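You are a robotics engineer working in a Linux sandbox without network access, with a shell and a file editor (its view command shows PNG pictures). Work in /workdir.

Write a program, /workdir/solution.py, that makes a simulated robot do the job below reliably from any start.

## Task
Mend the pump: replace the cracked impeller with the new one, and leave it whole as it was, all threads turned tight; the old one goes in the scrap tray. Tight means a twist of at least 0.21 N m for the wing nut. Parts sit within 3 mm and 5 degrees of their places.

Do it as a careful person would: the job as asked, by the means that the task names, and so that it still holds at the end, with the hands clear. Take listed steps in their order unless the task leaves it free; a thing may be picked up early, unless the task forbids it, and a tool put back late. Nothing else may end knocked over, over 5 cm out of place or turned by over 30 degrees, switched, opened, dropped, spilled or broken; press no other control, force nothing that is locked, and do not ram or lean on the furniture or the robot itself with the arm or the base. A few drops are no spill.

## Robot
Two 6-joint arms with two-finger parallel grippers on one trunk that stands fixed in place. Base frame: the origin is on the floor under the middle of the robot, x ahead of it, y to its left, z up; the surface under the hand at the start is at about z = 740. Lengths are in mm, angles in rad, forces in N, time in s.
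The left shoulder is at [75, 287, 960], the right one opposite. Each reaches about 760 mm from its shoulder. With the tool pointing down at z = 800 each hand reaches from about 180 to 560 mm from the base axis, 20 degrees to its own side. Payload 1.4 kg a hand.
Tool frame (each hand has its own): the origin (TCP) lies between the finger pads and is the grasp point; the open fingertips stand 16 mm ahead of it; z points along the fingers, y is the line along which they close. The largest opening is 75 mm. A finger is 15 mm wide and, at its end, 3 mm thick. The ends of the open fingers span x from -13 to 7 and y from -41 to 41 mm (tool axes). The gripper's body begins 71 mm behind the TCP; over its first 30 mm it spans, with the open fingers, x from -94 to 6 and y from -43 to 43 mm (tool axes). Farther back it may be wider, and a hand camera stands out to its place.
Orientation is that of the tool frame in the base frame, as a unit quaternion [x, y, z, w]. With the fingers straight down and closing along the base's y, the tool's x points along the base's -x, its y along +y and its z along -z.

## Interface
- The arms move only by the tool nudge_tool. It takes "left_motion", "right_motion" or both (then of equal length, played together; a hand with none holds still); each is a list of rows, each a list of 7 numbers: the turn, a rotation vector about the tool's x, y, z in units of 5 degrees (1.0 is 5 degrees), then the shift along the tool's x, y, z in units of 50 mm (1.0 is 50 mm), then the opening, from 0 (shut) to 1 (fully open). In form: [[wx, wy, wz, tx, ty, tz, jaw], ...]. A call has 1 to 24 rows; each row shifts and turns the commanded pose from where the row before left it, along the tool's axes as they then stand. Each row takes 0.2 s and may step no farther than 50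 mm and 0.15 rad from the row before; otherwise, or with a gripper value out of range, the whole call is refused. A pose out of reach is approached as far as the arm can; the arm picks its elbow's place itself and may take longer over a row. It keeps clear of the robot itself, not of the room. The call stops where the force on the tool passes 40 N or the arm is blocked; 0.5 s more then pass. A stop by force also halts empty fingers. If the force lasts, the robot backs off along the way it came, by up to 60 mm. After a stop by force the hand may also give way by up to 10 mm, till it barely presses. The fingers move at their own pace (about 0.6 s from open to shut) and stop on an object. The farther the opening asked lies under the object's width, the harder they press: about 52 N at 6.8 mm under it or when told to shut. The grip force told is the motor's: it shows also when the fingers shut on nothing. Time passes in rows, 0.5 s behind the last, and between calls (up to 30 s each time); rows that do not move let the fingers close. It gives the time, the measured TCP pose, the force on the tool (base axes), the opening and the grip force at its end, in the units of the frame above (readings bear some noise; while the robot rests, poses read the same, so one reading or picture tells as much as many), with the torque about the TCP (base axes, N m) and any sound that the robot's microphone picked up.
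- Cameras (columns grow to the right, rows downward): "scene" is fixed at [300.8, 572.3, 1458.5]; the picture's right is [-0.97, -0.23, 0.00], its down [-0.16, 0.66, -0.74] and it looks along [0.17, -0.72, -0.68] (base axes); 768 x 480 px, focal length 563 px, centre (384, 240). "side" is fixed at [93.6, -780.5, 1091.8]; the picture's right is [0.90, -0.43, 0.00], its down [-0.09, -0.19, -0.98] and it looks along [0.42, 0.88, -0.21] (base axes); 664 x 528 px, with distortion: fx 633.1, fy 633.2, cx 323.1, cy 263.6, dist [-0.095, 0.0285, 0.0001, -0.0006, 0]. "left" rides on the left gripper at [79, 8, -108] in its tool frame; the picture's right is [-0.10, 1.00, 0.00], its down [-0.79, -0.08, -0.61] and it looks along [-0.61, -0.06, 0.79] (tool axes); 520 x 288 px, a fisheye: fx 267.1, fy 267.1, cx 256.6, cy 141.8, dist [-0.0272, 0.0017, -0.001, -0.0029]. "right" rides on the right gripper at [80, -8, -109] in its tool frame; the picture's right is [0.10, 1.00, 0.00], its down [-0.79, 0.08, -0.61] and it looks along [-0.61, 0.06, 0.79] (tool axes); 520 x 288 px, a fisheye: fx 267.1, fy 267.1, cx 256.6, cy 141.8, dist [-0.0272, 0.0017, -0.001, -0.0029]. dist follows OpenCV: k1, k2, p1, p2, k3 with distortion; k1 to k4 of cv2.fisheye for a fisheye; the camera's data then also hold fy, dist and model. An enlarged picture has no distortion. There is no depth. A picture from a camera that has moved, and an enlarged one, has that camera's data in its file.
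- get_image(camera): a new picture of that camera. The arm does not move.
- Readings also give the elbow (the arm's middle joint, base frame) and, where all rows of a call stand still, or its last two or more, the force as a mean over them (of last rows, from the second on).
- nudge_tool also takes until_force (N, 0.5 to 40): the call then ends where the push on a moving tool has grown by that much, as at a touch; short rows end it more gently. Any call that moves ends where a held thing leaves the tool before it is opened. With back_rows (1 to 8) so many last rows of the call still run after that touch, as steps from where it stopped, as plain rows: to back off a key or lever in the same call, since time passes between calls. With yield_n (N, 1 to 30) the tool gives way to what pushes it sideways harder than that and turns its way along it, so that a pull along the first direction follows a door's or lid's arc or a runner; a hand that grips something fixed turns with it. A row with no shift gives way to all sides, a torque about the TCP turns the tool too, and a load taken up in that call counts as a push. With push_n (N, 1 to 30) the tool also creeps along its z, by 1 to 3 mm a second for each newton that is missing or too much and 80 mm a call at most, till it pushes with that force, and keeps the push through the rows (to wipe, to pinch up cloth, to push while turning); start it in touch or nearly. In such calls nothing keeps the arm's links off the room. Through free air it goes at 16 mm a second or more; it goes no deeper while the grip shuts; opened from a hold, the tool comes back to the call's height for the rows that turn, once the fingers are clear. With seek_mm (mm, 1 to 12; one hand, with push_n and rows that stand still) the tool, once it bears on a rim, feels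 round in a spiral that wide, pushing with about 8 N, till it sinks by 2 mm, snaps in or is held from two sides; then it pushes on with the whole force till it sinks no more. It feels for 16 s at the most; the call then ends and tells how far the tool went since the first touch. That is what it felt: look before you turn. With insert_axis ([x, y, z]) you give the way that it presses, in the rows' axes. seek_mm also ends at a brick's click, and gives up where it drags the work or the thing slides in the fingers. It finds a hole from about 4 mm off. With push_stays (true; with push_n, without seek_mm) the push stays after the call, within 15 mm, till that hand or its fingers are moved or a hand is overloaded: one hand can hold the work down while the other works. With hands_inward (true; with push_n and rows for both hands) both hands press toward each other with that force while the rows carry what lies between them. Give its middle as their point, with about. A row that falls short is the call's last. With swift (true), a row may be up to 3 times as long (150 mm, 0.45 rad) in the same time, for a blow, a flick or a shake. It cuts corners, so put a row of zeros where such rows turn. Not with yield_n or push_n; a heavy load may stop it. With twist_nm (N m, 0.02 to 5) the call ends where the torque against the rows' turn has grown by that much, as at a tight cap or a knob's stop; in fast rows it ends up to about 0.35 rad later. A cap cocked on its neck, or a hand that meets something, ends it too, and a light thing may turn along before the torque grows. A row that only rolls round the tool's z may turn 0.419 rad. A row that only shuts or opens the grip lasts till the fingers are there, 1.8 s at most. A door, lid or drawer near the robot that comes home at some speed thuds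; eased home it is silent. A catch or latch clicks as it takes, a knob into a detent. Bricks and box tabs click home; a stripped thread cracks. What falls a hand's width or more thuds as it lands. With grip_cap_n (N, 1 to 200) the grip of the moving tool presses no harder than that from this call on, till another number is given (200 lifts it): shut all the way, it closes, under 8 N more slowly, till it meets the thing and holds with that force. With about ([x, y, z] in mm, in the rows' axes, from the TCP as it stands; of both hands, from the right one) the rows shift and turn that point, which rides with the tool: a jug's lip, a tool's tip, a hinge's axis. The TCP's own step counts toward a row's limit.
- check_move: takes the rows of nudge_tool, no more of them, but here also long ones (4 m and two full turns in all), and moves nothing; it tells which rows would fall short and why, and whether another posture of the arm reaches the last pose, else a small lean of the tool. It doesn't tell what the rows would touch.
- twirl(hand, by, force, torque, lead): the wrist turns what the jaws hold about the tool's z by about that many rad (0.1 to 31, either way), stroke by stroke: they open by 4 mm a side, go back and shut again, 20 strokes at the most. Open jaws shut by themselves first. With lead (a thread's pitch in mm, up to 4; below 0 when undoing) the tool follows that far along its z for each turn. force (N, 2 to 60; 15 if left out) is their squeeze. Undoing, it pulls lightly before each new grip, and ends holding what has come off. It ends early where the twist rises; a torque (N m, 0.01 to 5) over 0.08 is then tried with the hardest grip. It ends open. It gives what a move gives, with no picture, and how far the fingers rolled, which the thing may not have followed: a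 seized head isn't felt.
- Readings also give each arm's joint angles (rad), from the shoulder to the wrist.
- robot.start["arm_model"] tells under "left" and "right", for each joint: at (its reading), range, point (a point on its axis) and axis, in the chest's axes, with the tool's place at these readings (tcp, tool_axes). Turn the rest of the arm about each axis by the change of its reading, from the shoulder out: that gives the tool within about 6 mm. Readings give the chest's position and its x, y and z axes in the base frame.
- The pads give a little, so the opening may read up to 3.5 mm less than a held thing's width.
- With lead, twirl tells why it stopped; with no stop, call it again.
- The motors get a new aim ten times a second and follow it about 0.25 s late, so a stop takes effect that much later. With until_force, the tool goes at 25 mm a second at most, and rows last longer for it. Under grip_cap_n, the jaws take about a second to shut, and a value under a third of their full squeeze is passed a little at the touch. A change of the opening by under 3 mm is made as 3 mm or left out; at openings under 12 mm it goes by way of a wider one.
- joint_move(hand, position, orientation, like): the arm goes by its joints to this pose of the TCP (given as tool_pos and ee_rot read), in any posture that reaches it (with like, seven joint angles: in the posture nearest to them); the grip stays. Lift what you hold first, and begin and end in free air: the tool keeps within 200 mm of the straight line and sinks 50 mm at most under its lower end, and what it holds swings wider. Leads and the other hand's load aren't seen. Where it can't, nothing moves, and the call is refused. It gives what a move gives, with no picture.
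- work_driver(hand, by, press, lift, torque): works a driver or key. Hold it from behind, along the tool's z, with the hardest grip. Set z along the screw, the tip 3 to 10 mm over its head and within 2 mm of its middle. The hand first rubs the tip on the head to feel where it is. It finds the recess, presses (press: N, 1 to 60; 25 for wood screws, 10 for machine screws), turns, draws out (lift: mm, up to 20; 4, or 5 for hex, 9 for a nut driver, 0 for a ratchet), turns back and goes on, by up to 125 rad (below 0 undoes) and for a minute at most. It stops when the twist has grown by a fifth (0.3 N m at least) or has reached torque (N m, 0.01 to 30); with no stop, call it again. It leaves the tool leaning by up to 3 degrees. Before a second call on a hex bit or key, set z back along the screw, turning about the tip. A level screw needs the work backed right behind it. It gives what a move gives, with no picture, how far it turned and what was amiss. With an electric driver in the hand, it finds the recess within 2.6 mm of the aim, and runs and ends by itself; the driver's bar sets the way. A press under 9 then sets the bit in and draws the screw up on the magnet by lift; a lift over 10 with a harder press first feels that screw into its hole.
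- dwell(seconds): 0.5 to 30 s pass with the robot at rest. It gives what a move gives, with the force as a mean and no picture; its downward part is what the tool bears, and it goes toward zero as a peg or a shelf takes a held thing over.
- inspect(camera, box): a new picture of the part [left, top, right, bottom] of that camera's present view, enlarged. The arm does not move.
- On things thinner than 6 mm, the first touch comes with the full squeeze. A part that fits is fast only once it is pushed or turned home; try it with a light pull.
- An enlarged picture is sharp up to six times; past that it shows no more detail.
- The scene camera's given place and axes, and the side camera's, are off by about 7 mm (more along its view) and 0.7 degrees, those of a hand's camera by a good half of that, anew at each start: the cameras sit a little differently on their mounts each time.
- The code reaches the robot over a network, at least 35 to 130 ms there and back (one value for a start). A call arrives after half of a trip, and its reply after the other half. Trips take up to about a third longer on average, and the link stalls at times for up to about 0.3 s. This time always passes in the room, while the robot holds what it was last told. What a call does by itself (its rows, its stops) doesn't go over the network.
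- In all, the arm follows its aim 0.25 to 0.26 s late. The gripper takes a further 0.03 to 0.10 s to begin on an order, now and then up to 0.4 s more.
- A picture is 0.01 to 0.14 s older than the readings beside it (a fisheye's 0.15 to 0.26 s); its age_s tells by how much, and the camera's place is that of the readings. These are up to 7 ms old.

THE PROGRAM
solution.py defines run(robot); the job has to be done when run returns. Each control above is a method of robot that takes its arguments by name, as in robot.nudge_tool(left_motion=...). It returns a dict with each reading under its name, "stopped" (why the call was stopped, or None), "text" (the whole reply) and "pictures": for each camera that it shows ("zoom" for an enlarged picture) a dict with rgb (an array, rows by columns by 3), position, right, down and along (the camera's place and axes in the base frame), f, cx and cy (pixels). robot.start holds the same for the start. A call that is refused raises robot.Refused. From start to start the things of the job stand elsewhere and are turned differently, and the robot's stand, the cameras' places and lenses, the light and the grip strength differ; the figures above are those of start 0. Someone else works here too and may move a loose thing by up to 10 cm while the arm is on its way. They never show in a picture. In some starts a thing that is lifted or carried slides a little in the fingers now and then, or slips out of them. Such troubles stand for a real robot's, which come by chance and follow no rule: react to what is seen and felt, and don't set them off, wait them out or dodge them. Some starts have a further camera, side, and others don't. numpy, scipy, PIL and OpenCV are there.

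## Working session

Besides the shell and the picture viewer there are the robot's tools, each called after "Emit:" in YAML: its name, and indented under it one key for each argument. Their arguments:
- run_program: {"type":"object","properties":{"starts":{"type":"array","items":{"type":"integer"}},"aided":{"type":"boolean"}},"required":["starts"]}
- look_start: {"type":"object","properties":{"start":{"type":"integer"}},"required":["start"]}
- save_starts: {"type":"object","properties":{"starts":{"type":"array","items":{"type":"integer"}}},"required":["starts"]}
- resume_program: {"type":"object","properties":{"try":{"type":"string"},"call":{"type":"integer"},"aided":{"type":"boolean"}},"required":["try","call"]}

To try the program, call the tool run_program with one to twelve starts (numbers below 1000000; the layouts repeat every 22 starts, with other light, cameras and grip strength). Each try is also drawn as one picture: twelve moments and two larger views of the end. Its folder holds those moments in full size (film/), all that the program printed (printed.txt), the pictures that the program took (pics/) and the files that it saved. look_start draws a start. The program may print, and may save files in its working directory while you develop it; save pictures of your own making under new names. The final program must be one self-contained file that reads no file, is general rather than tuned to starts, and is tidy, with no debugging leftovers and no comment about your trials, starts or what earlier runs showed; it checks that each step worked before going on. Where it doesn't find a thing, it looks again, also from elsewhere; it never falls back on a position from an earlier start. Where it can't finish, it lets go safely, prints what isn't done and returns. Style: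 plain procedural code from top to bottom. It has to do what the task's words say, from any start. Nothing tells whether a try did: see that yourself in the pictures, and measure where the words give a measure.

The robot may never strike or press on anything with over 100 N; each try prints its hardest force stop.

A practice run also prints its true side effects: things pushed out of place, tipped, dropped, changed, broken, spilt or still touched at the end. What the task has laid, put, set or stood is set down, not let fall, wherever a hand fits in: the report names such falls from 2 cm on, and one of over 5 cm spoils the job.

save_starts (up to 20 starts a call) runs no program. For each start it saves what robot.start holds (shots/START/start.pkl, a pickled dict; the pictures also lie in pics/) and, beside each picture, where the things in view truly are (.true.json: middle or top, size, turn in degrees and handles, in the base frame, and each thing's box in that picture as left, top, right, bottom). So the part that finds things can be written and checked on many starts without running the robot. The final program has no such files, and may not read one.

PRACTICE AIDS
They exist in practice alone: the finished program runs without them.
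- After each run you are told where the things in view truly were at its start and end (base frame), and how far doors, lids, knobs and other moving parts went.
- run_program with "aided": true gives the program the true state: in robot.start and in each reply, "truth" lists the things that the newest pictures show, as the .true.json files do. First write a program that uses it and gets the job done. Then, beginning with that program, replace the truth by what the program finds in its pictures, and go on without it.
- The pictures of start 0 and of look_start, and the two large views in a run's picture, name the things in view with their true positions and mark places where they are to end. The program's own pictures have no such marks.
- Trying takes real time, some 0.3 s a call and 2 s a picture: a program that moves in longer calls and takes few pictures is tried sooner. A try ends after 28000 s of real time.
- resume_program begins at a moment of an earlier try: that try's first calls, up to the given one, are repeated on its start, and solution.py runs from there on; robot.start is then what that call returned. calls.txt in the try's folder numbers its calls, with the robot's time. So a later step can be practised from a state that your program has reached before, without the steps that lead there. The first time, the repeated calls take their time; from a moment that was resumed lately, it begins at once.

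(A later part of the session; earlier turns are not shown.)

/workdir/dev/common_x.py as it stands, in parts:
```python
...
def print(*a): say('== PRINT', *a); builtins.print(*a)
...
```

Emit:
run_program:
  starts: [200,201,202,203,204,205,206,207,208,209,210,211]

```text
start 200: the program ran to its end; ended at 1180 s after 800 calls; force stops 0; side effects: none; picture: runs/048_start200/film.png
truly, at the start (base frame, mm): new impeller middle [462.0, 127.0, 774.0], turned -135.0 degrees; pump cover middle [455.0, -100.0, 843.0], turned -90.0 degrees; wing nut middle [455.0, -42.0, 846.0], turned -90.0 degrees; wing nut middle [455.0, -158.0, 846.0], turned -90.0 degrees; scrap tray top [525.0, -330.0, 756.0], turned -90.0 degrees; pump body middle [455.0, -100.0, 801.0], turned -90.0 degrees; pump work board middle [455.0, -100.0, 750.0], turned -90.0 degrees; scrap tray middle [525.0, -330.0, 764.0], turned -90.0 degrees
truly, at the end (base frame, mm): new impeller middle [455.0, -100.0, 824.0], turned -150.0 degrees; pump cover middle [455.0, -100.0, 843.0], turned -90.0 degrees; wing nut middle [455.0, -42.0, 846.0], turned 76.0 degrees; wing nut middle [455.0, -158.0, 847.0], turned -74.0 degrees; cracked impeller middle [525.0, -329.0, 778.0], turned -90.0 degrees; scrap tray top [525.0, -330.0, 756.0], turned -90.0 degrees; scrap tray middle [525.0, -330.0, 764.0], turned -90.0 degrees; pump body middle [455.0, -100.0, 801.0], turned -90.0 degrees; pump work board middle [455.0, -100.0, 750.0], turned -90.0 degrees
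Mishap: the new impeller is not where it was.

start 201: the program ran to its end; ended at 1095 s after 766 calls; force stops 0; side effects: none; picture: runs/048_start201/film.png
truly, at the start (base frame, mm): new impeller middle [359.0, 81.0, 774.0], turned 114.0 degrees; pump cover middle [405.0, -100.0, 843.0], turned -90.0 degrees; wing nut middle [405.0, -42.0, 846.0], turned -90.0 degrees; wing nut middle [405.0, -158.0, 846.0], turned -90.0 degrees; scrap tray top [475.0, -330.0, 756.0], turned -90.0 degrees; pump body middle [405.0, -100.0, 801.0], turned -90.0 degrees; scrap tray middle [475.0, -330.0, 764.0], turned -90.0 degrees; pump work board middle [405.0, -100.0, 750.0], turned -90.0 degrees; pump leaflet middle [692.0, -191.0, 873.0], turned -87.0 degrees
truly, at the end (base frame, mm): new impeller middle [405.0, -100.0, 824.0], turned 90.0 degrees; pump cover middle [404.0, -100.0, 843.0], turned -90.0 degrees; wing nut middle [405.0, -42.0, 846.0], turned -42.0 degrees; wing nut middle [405.0, -158.0, 846.0], turned -82.0 degrees; cracked impeller middle [474.0, -328.0, 778.0], turned -90.0 degrees; scrap tray top [475.0, -330.0, 756.0], turned -90.0 degrees; scrap tray middle [475.0, -330.0, 764.0], turned -90.0 degrees; pump body middle [405.0, -100.0, 801.0], turned -90.0 degrees; pump work board middle [405.0, -100.0, 750.0], turned -90.0 degrees

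start 202: the program ran to its end; ended at 1180 s after 783 calls; force stops 1, the hardest at 42 N; side effects: none; picture: runs/048_start202/film.png
truly, at the start (base frame, mm): new impeller middle [376.0, 54.0, 774.0], turned 112.0 degrees; pump cover middle [405.0, -100.0, 843.0], turned -90.0 degrees; wing nut middle [405.0, -42.0, 846.0], turned -90.0 degrees; wing nut middle [405.0, -158.0, 846.0], turned -90.0 degrees; scrap tray top [475.0, -330.0, 756.0], turned -90.0 degrees; pump body middle [405.0, -100.0, 801.0], turned -90.0 degrees; scrap tray middle [475.0, -330.0, 764.0], turned -90.0 degrees; pump work board middle [405.0, -100.0, 750.0], turned -90.0 degrees
truly, at the end (base frame, mm): new impeller middle [405.0, -100.0, 824.0], turned 90.0 degrees; pump cover middle [405.0, -100.0, 843.0], turned -90.0 degrees; wing nut middle [405.0, -42.0, 846.0], turned -102.0 degrees; wing nut middle [405.0, -158.0, 847.0], turned -72.0 degrees; cracked impeller middle [474.0, -330.0, 778.0], turned -90.0 degrees; scrap tray top [475.0, -330.0, 756.0], turned -90.0 degrees; scrap tray middle [475.0, -330.0, 764.0], turned -90.0 degrees; pump body middle [405.0, -100.0, 801.0], turned -90.0 degrees; pump work board middle [405.0, -100.0, 750.0], turned -90.0 degrees
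Mishap: the new impeller has not gone home.

start 203: the program ran to its end; ended at 1191 s after 781 calls; force stops 0; side effects: none; picture: runs/048_start203/film.png
truly, at the start (base frame, mm): new impeller middle [385.0, 151.0, 774.0], turned 132.0 degrees; pump cover middle [405.0, -50.0, 843.0], turned -90.0 degrees; wing nut middle [405.0, 8.0, 846.0], turned -90.0 degrees; wing nut middle [405.0, -108.0, 846.0], turned -90.0 degrees; scrap tray top [475.0, -280.0, 756.0], turned -90.0 degrees; pump body middle [405.0, -50.0, 801.0], turned -90.0 degrees; pump work board middle [405.0, -50.0, 750.0], turned -90.0 degrees; scrap tray middle [475.0, -280.0, 764.0], turned -90.0 degrees
truly, at the end (base frame, mm): new impeller middle [405.0, -50.0, 824.0], turned 150.0 degrees; pump cover middle [405.0, -51.0, 843.0], turned -90.0 degrees; wing nut middle [405.0, 8.0, 846.0], turned -106.0 degrees; wing nut middle [405.0, -108.0, 847.0], turned -48.0 degrees; cracked impeller middle [476.0, -278.0, 778.0], turned -92.0 degrees; scrap tray top [475.0, -280.0, 756.0], turned -90.0 degrees; scrap tray middle [475.0, -280.0, 764.0], turned -90.0 degrees; pump body middle [405.0, -50.0, 801.0], turned -90.0 degrees; pump work board middle [405.0, -50.0, 750.0], turned -90.0 degrees
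Mishap: the right nut is not where it was.

start 204: the program ran to its end; ended at 1065 s after 721 calls; force stops 0; side effects: none; picture: runs/048_start204/film.png
truly, at the start (base frame, mm): new impeller middle [416.0, 107.0, 774.0], turned 175.0 degrees; pump cover middle [405.0, -50.0, 843.0], turned -90.0 degrees; wing nut middle [405.0, 8.0, 846.0], turned -90.0 degrees; wing nut middle [405.0, -108.0, 846.0], turned -90.0 degrees; scrap tray top [475.0, -280.0, 756.0], turned -90.0 degrees; pump body middle [405.0, -50.0, 801.0], turned -90.0 degrees; pump work board middle [405.0, -50.0, 750.0], turned -90.0 degrees; scrap tray middle [475.0, -280.0, 764.0], turned -90.0 degrees; pump leaflet middle [691.0, -99.0, 873.0], turned -87.0 degrees
truly, at the end (base frame, mm): new impeller middle [405.0, -50.0, 824.0], turned 150.0 degrees; pump cover middle [405.0, -50.0, 843.0], turned -90.0 degrees; wing nut middle [405.0, 8.0, 846.0], turned -8.0 degrees; wing nut middle [405.0, -108.0, 847.0], turned -70.0 degrees; cracked impeller middle [475.0, -279.0, 778.0], turned -90.0 degrees; scrap tray top [475.0, -280.0, 756.0], turned -90.0 degrees; scrap tray middle [475.0, -280.0, 764.0], turned -90.0 degrees; pump body middle [405.0, -50.0, 801.0], turned -90.0 degrees; pump work board middle [405.0, -50.0, 750.0], turned -90.0 degrees

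start 205: the program ran to its end; ended at 1170 s after 772 calls; force stops 0; side effects: none; picture: runs/048_start205/film.png
truly, at the start (base frame, mm): new impeller middle [447.0, 199.0, 774.0], turned -63.0 degrees; pump cover middle [405.0, -50.0, 843.0], turned -90.0 degrees; wing nut middle [405.0, 8.0, 846.0], turned -90.0 degrees; wing nut middle [405.0, -108.0, 846.0], turned -90.0 degrees; scrap tray top [475.0, -280.0, 756.0], turned -90.0 degrees; pump body middle [405.0, -50.0, 801.0], turned -90.0 degrees; pump work board middle [405.0, -50.0, 750.0], turned -90.0 degrees; scrap tray middle [475.0, -280.0, 764.0], turned -90.0 degrees
truly, at the end (base frame, mm): new impeller middle [405.0, -50.0, 824.0], turned -90.0 degrees; pump cover middle [404.0, -50.0, 843.0], turned -90.0 degrees; wing nut middle [405.0, 8.0, 846.0], turned -102.0 degrees; wing nut middle [405.0, -108.0, 847.0], turned 108.0 degrees; cracked impeller middle [475.0, -279.0, 778.0], turned -90.0 degrees; scrap tray top [475.0, -280.0, 756.0], turned -90.0 degrees; scrap tray middle [475.0, -280.0, 764.0], turned -90.0 degrees; pump body middle [405.0, -50.0, 801.0], turned -90.0 degrees; pump work board middle [405.0, -50.0, 750.0], turned -90.0 degrees
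Mishap: the new impeller is not where it was.

start 206: the program ran to its end; ended at 1098 s after 744 calls; force stops 0; side effects: none; picture: runs/048_start206/film.png
truly, at the start (base frame, mm): new impeller middle [361.0, 237.0, 774.0], turned -141.0 degrees; pump cover middle [405.0, 50.0, 843.0], turned -90.0 degrees; wing nut middle [405.0, 108.0, 846.0], turned -90.0 degrees; wing nut middle [405.0, -8.0, 846.0], turned -90.0 degrees; scrap tray top [475.0, -180.0, 756.0], turned -90.0 degrees; pump body middle [405.0, 50.0, 801.0], turned -90.0 degrees; pump work board middle [405.0, 50.0, 750.0], turned -90.0 degrees; scrap tray middle [475.0, -180.0, 764.0], turned -90.0 degrees
truly, at the end (base frame, mm): new impeller middle [405.0, 50.0, 824.0], turned -150.0 degrees; pump cover middle [405.0, 50.0, 843.0], turned -90.0 degrees; wing nut middle [405.0, 108.0, 846.0], turned 17.0 degrees; wing nut middle [405.0, -8.0, 847.0], turned -17.0 degrees; cracked impeller middle [473.0, -178.0, 778.0], turned -90.0 degrees; scrap tray top [475.0, -180.0, 756.0], turned -90.0 degrees; scrap tray middle [475.0, -180.0, 764.0], turned -90.0 degrees; pump body middle [405.0, 50.0, 801.0], turned -90.0 degrees; pump work board middle [405.0, 50.0, 750.0], turned -90.0 degrees

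start 207: the program ran to its end; ended at 1207 s after 766 calls; force stops 0; side effects: none; picture: runs/048_start207/film.png
truly, at the start (base frame, mm): new impeller middle [482.0, 141.0, 774.0], turned -108.0 degrees; pump cover middle [455.0, 0.0, 843.0], turned -90.0 degrees; wing nut middle [455.0, 58.0, 846.0], turned -90.0 degrees; wing nut middle [455.0, -58.0, 846.0], turned -90.0 degrees; scrap tray top [525.0, -230.0, 756.0], turned -90.0 degrees; pump body middle [455.0, 0.0, 801.0], turned -90.0 degrees; pump work board middle [455.0, 0.0, 750.0], turned -90.0 degrees; scrap tray middle [525.0, -230.0, 764.0], turned -90.0 degrees
truly, at the end (base frame, mm): new impeller middle [455.0, 0.0, 824.0], turned -90.0 degrees; pump cover middle [455.0, 0.0, 843.0], turned -90.0 degrees; wing nut middle [455.0, 58.0, 846.0], turned 1.0 degrees; wing nut middle [455.0, -58.0, 846.0], turned -81.0 degrees; cracked impeller middle [526.0, -229.0, 778.0], turned -90.0 degrees; scrap tray top [525.0, -230.0, 756.0], turned -90.0 degrees; scrap tray middle [525.0, -230.0, 764.0], turned -90.0 degrees
Mishap: the fingers did not close on the old impeller.

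start 208: the program ran to its end; ended at 1148 s after 758 calls; force stops 0; side effects: none; picture: runs/048_start208/film.png
truly, at the start (base frame, mm): new impeller middle [376.0, 70.0, 774.0], turned 35.0 degrees; pump cover middle [405.0, -100.0, 843.0], turned -90.0 degrees; wing nut middle [405.0, -42.0, 846.0], turned -90.0 degrees; wing nut middle [405.0, -158.0, 846.0], turned -90.0 degrees; scrap tray top [475.0, -330.0, 756.0], turned -90.0 degrees; pump body middle [405.0, -100.0, 801.0], turned -90.0 degrees; scrap tray middle [475.0, -330.0, 764.0], turned -90.0 degrees; pump work board middle [405.0, -100.0, 750.0], turned -90.0 degrees
truly, at the end (base frame, mm): new impeller middle [405.0, -100.0, 824.0], turned 30.0 degrees; pump cover middle [405.0, -101.0, 843.0], turned -90.0 degrees; wing nut middle [405.0, -42.0, 846.0], turned -65.0 degrees; wing nut middle [405.0, -158.0, 847.0], turned 107.0 degrees; cracked impeller middle [475.0, -328.0, 778.0], turned -90.0 degrees; scrap tray top [475.0, -330.0, 756.0], turned -90.0 degrees; scrap tray middle [475.0, -330.0, 764.0], turned -90.0 degrees; pump body middle [405.0, -100.0, 801.0], turned -90.0 degrees; pump work board middle [405.0, -100.0, 750.0], turned -90.0 degrees

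start 209: the program ran to its end; ended at 1095 s after 731 calls; force stops 0; side effects: none; picture: runs/048_start209/film.png
truly, at the start (base frame, mm): new impeller middle [398.0, 177.0, 774.0], turned -143.0 degrees; pump cover middle [455.0, 0.0, 843.0], turned -90.0 degrees; wing nut middle [455.0, 58.0, 846.0], turned -90.0 degrees; wing nut middle [455.0, -58.0, 846.0], turned -90.0 degrees; scrap tray top [525.0, -230.0, 756.0], turned -90.0 degrees; pump body middle [455.0, 0.0, 801.0], turned -90.0 degrees; pump work board middle [455.0, 0.0, 750.0], turned -90.0 degrees; scrap tray middle [525.0, -230.0, 764.0], turned -90.0 degrees
truly, at the end (base frame, mm): new impeller middle [455.0, 0.0, 824.0], turned -150.0 degrees; pump cover middle [454.0, 0.0, 843.0], turned -90.0 degrees; wing nut middle [455.0, 58.0, 846.0], turned -5.0 degrees; wing nut middle [455.0, -58.0, 847.0], turned -69.0 degrees; cracked impeller middle [523.0, -232.0, 778.0], turned -90.0 degrees; scrap tray top [525.0, -230.0, 756.0], turned -90.0 degrees; scrap tray middle [525.0, -230.0, 764.0], turned -90.0 degrees

start 210: the program ran to its end; ended at 1284 s after 808 calls; force stops 0; side effects: none; picture: runs/048_start210/film.png
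truly, at the start (base frame, mm): new impeller middle [436.0, 183.0, 774.0], turned -125.0 degrees; pump cover middle [455.0, -50.0, 843.0], turned -90.0 degrees; wing nut middle [455.0, 8.0, 846.0], turned -90.0 degrees; wing nut middle [455.0, -108.0, 846.0], turned -90.0 degrees; scrap tray top [525.0, -280.0, 756.0], turned -90.0 degrees; pump body middle [455.0, -50.0, 801.0], turned -90.0 degrees; pump work board middle [455.0, -50.0, 750.0], turned -90.0 degrees; scrap tray middle [525.0, -280.0, 764.0], turned -90.0 degrees
truly, at the end (base frame, mm): new impeller middle [455.0, -50.0, 824.0], turned -150.0 degrees; pump cover middle [456.0, -50.0, 843.0], turned -90.0 degrees; wing nut middle [455.0, 8.0, 846.0], turned -99.0 degrees; wing nut middle [455.0, -108.0, 847.0], turned -75.0 degrees; cracked impeller middle [524.0, -280.0, 778.0], turned -120.0 degrees; scrap tray top [525.0, -280.0, 756.0], turned -90.0 degrees; scrap tray middle [525.0, -280.0, 764.0], turned -90.0 degrees; pump body middle [455.0, -50.0, 801.0], turned -90.0 degrees; pump work board middle [455.0, -50.0, 750.0], turned -90.0 degrees
Mishap: something is in the way of the old impeller.
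Mishap: the right nut is not where it was.

start 211: the program ran to its end; ended at 1076 s after 726 calls; force stops 0; side effects: none; picture: runs/048_start211/film.png
truly, at the start (base frame, mm): new impeller middle [381.0, 194.0, 774.0], turned 148.0 degrees; pump cover middle [405.0, 50.0, 843.0], turned -90.0 degrees; wing nut middle [405.0, 108.0, 846.0], turned -90.0 degrees; wing nut middle [405.0, -8.0, 846.0], turned -90.0 degrees; scrap tray top [475.0, -180.0, 756.0], turned -90.0 degrees; pump body middle [405.0, 50.0, 801.0], turned -90.0 degrees; pump work board middle [405.0, 50.0, 750.0], turned -90.0 degrees; scrap tray middle [475.0, -180.0, 764.0], turned -90.0 degrees
truly, at the end (base frame, mm): new impeller middle [405.0, 50.0, 824.0], turned 150.0 degrees; pump cover middle [405.0, 50.0, 843.0], turned -90.0 degrees; wing nut middle [405.0, 108.0, 846.0], turned -11.0 degrees; wing nut middle [405.0, -8.0, 847.0], turned -52.0 degrees; cracked impeller middle [475.0, -178.0, 778.0], turned -90.0 degrees; scrap tray top [475.0, -180.0, 756.0], turned -90.0 degrees; scrap tray middle [475.0, -180.0, 764.0], turned -90.0 degrees; pump body middle [405.0, 50.0, 801.0], turned -90.0 degrees; pump work board middle [405.0, 50.0, 750.0], turned -90.0 degrees
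Mishap: the cover is not where it was.
```

```bash
cd /workdir; cat src/[a-x]_*.py | cmp - solution.py && echo same as src; cmp solution.py runs/048_start200/solution.py && echo same as run; for r in runs/048_*; do echo "$r: $(cat $r/printed.txt | tr '\n' ' ')"; done; ls runs/048_start200 runs/048_start200/film; tail -3 runs/048_start200/calls.txt | cut -c1-300
```

```text
same as src
same as run
runs/048_start200: Mishap: the new impeller is not where it was. 
runs/048_start201: 
runs/048_start202: Mishap: the new impeller has not gone home. 
runs/048_start203: Mishap: the right nut is not where it was. 
runs/048_start204: 
runs/048_start205: Mishap: the new impeller is not where it was. 
runs/048_start206: 
runs/048_start207: Mishap: the fingers did not close on the old impeller. 
runs/048_start208: 
runs/048_start209: 
runs/048_start210: Mishap: something is in the way of the old impeller. Mishap: the right nut is not where it was. 
runs/048_start211: Mishap: the cover is not where it was. 
runs/048_start200:
calls.txt
film
film.png
pics
printed.txt
solution.py

runs/048_start200/film:
00_0s.png
01_39s.png
02_86s.png
03_127s.png
04_183s.png
05_291s.png
06_399s.png
07_622s.png
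08_729s.png
09_856s.png
10_1054s.png
11_1180s.png
798 1174.9 s nudge_tool
799 1178.3 s nudge_tool
800 1179.5 s nudge_tool
```

View /workdir/runs/048_start202/film.png

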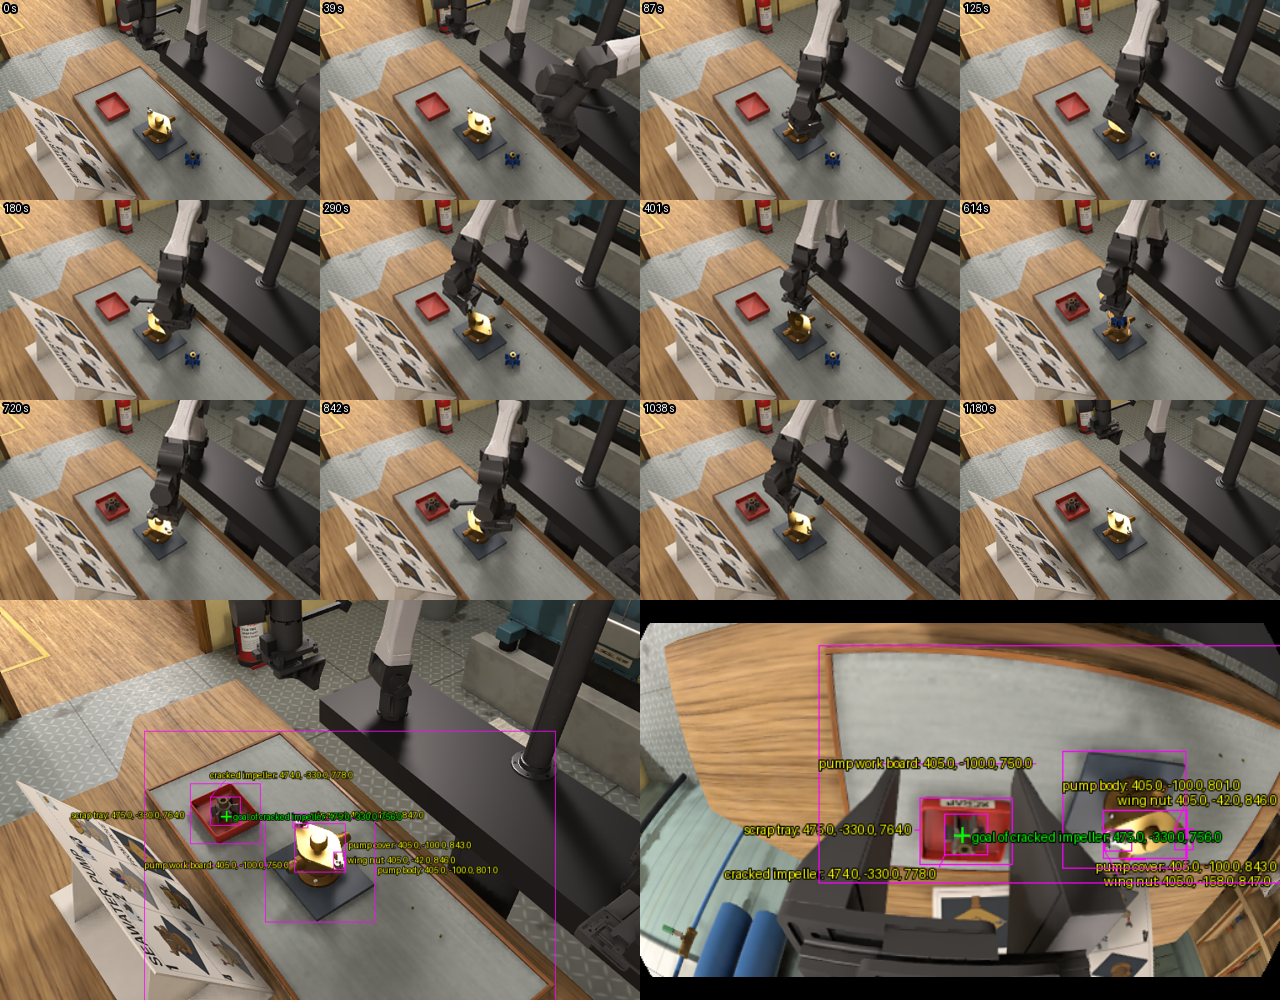

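```bash
cd /workdir; python3 - <<'EOF'
import glob, cv2, numpy as np
tiles=[]
for r in sorted(glob.glob('runs/048_*')):
    f=sorted(glob.glob(r+'/film/*.png'))[-1]; im=cv2.imread(f)
    h,w=im.shape[:2]
    hsv=cv2.cvtColor(im,cv2.COLOR_BGR2HSV)
    t=cv2.resize(im,(512,320),interpolation=cv2.INTER_AREA)
    cv2.putText(t,r[-3:],(5,22),0,0.8,(0,255,255),2); tiles.append(t)
print(h,w)
cv2.imwrite('v/end048.png',np.vstack([np.hstack(tiles[i:i+3]) for i in range(0,12,3)]))
EOF
ls runs/048_start207/pics | wc -l; ls runs/048_start207/pics | tail -8
```

```text
400 640
480
811_right.json
811_right.png
812_zoom.json
812_zoom.png
820_right.json
820_right.png
821_zoom.json
821_zoom.png
```

View /workdir/v/end048.png

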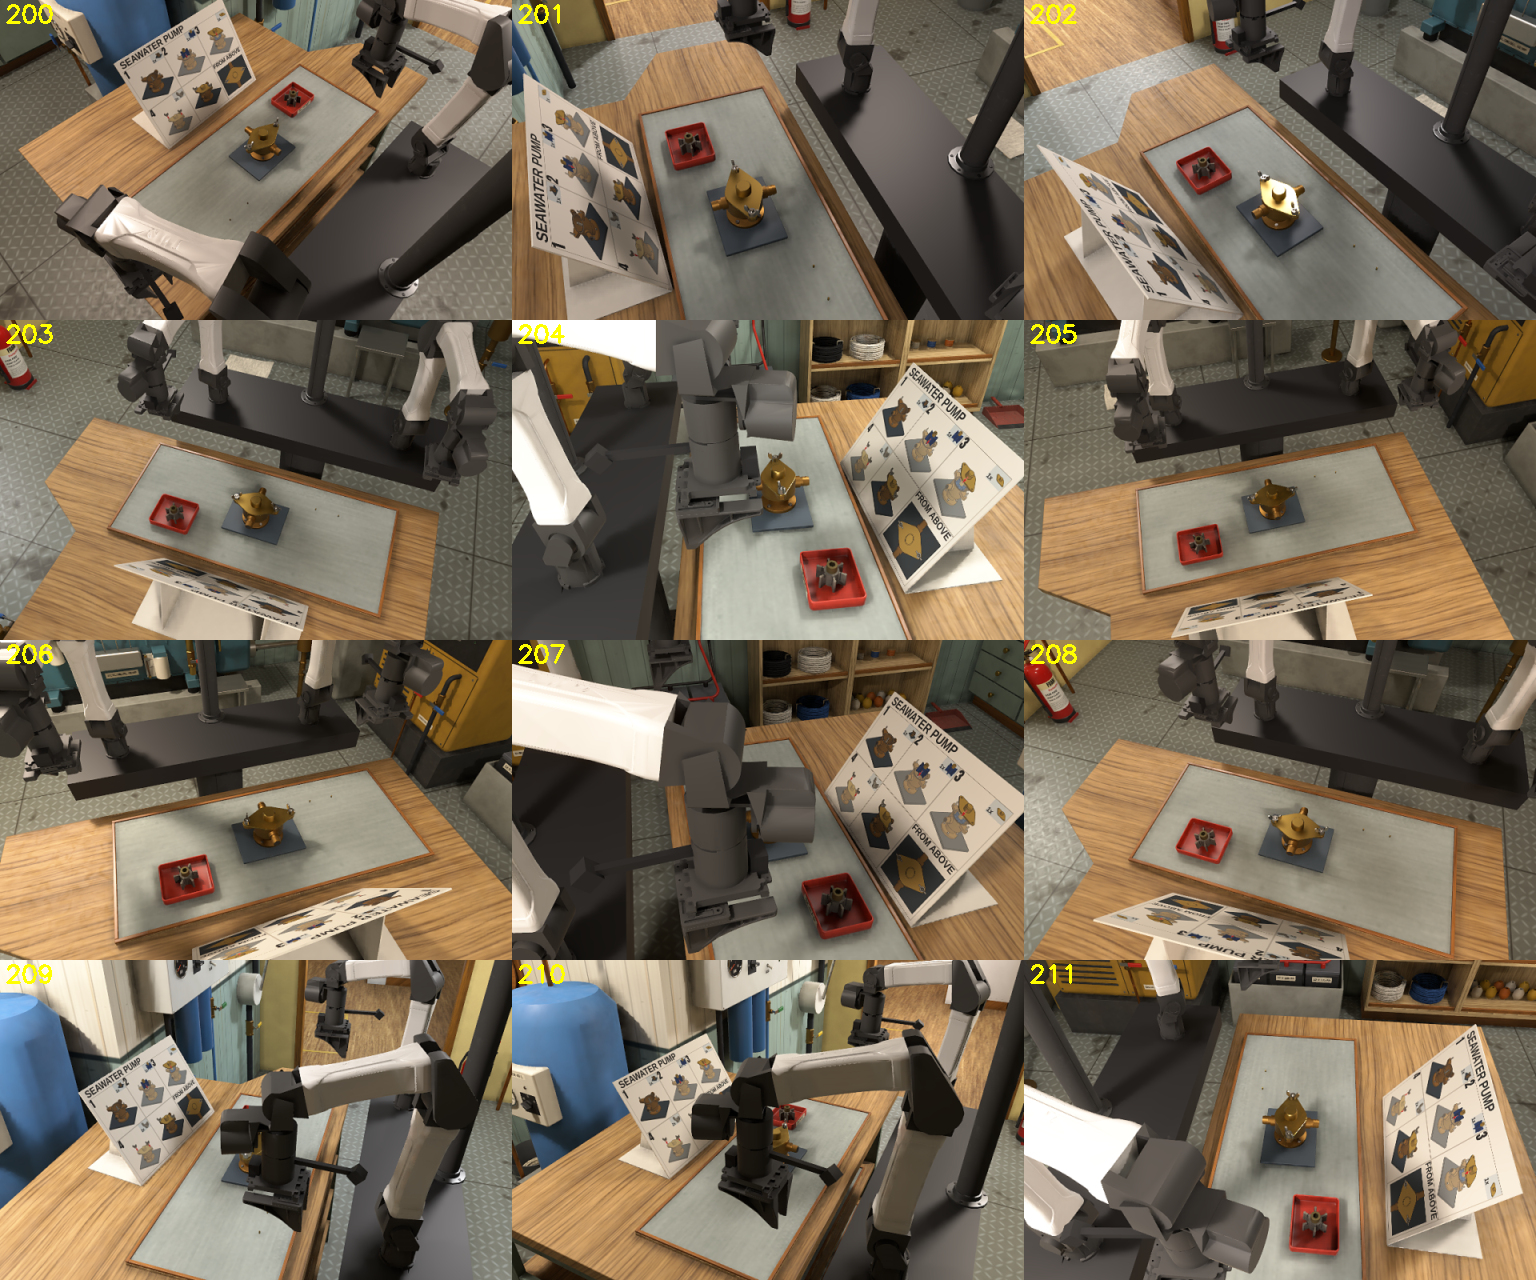

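```bash
cd /workdir; python3 - <<'EOF'
import glob, cv2, numpy as np
tiles=[]
for r in sorted(glob.glob('runs/048_*')):
    fs=sorted(glob.glob(r+'/pics/*.png'), key=lambda f:int(f.split('/')[-1].split('_')[0]))
    w=[f for f in fs if 'zoom' not in f][-1]; z=[f for f in fs if 'zoom' in f][-1]
    a=cv2.imread(w)[:, 116:404]; a=cv2.resize(a,(256,256),interpolation=cv2.INTER_AREA)
    b=cv2.resize(cv2.imread(z),(256,256),interpolation=cv2.INTER_AREA)
    t=np.hstack([a,b]); cv2.putText(t,r[-3:],(5,22),0,0.8,(0,255,255),2); tiles.append(t)
cv2.imwrite('v/nut048.png',np.vstack([np.hstack(tiles[i:i+3]) for i in range(0,12,3)]))
EOF
head -5 runs/048_start207/calls.txt; grep -v -E 'nudge_tool$|get_image$|inspect$' runs/048_start202/calls.txt runs/048_start207/calls.txt runs/048_start210/calls.txt | head -20
```

```text
1 2.4 s nudge_tool
2 4.4 s nudge_tool
3 4.5 s inspect
4 6.2 s nudge_tool
5 6.3 s inspect
runs/048_start202/calls.txt:372 562.5 s joint_move
```

View /workdir/v/nut048.png

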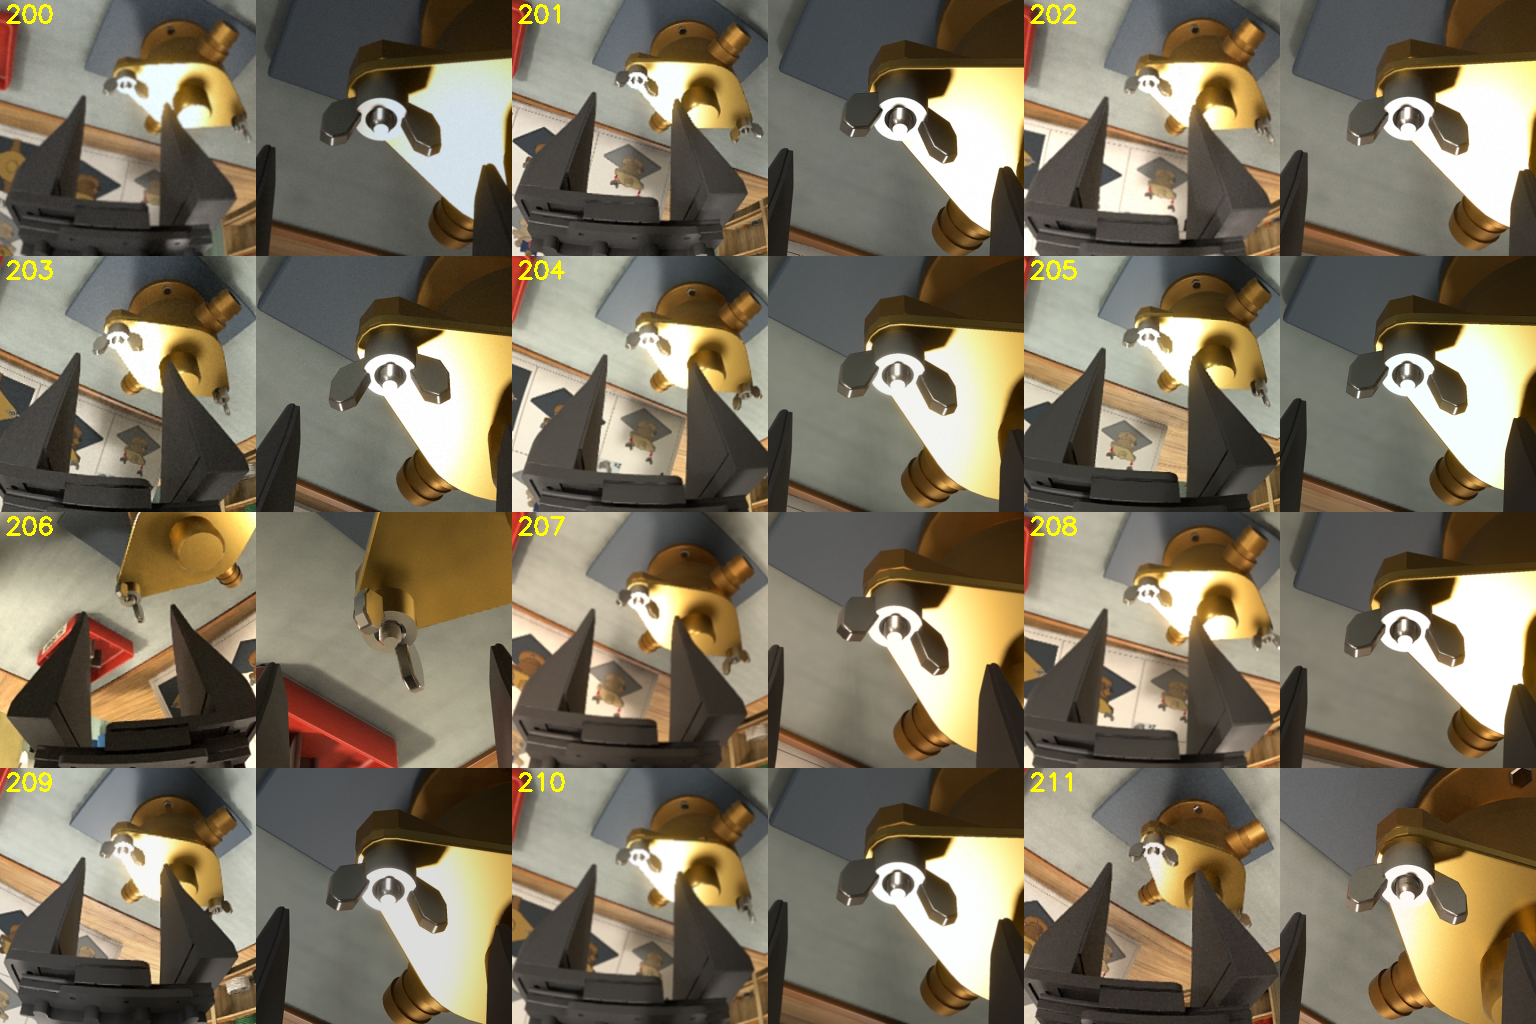

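```bash
cd /workdir; cat > dev/strip.py <<'EOF'
import glob, cv2, numpy as np, sys
def strip(run, t0, t1, out, cols=8, only=None):
    calls=[l.split() for l in open(f'/workdir/runs/{run}/calls.txt')]
    shots=[(int(c[0]),float(c[1])) for c in calls if c[3] in ('get_image','inspect')]
    fs=sorted([f for f in glob.glob(f'/workdir/runs/{run}/pics/*.png') if not f.split('/')[-1].startswith('000')], key=lambda f:int(f.split('/')[-1].split('_')[0]))
    print(run,len(shots),len(fs))
    tiles=[]
    for (n,t),f in zip(shots,fs[-len(shots):]):
        if t0<=t<=t1 and (only is None or only in f):
            im=cv2.imread(f)
            if 'zoom' not in f: im=im[:,116:404]
            im=cv2.resize(im,(200,200),interpolation=cv2.INTER_AREA); cv2.putText(im,f'{n} {t:.0f}s',(3,14),0,0.5,(0,255,255),1); tiles.append(im)
    while len(tiles)%cols: tiles.append(np.zeros((200,200,3),np.uint8))
    cv2.imwrite(out,np.vstack([np.hstack(tiles[i:i+cols]) for i in range(0,len(tiles),cols)]))
strip(sys.argv[1],float(sys.argv[2]),float(sys.argv[3]),sys.argv[4],only=sys.argv[5] if len(sys.argv)>5 else None)
EOF
python3 dev/strip.py 048_start210 410 600 v/m210.png; python3 dev/strip.py 048_start207 410 570 v/m207.png; python3 dev/strip.py 048_start202 480 660 v/m202.png
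```

```text
048_start210 249 249
048_start207 236 236
048_start202 223 223
```

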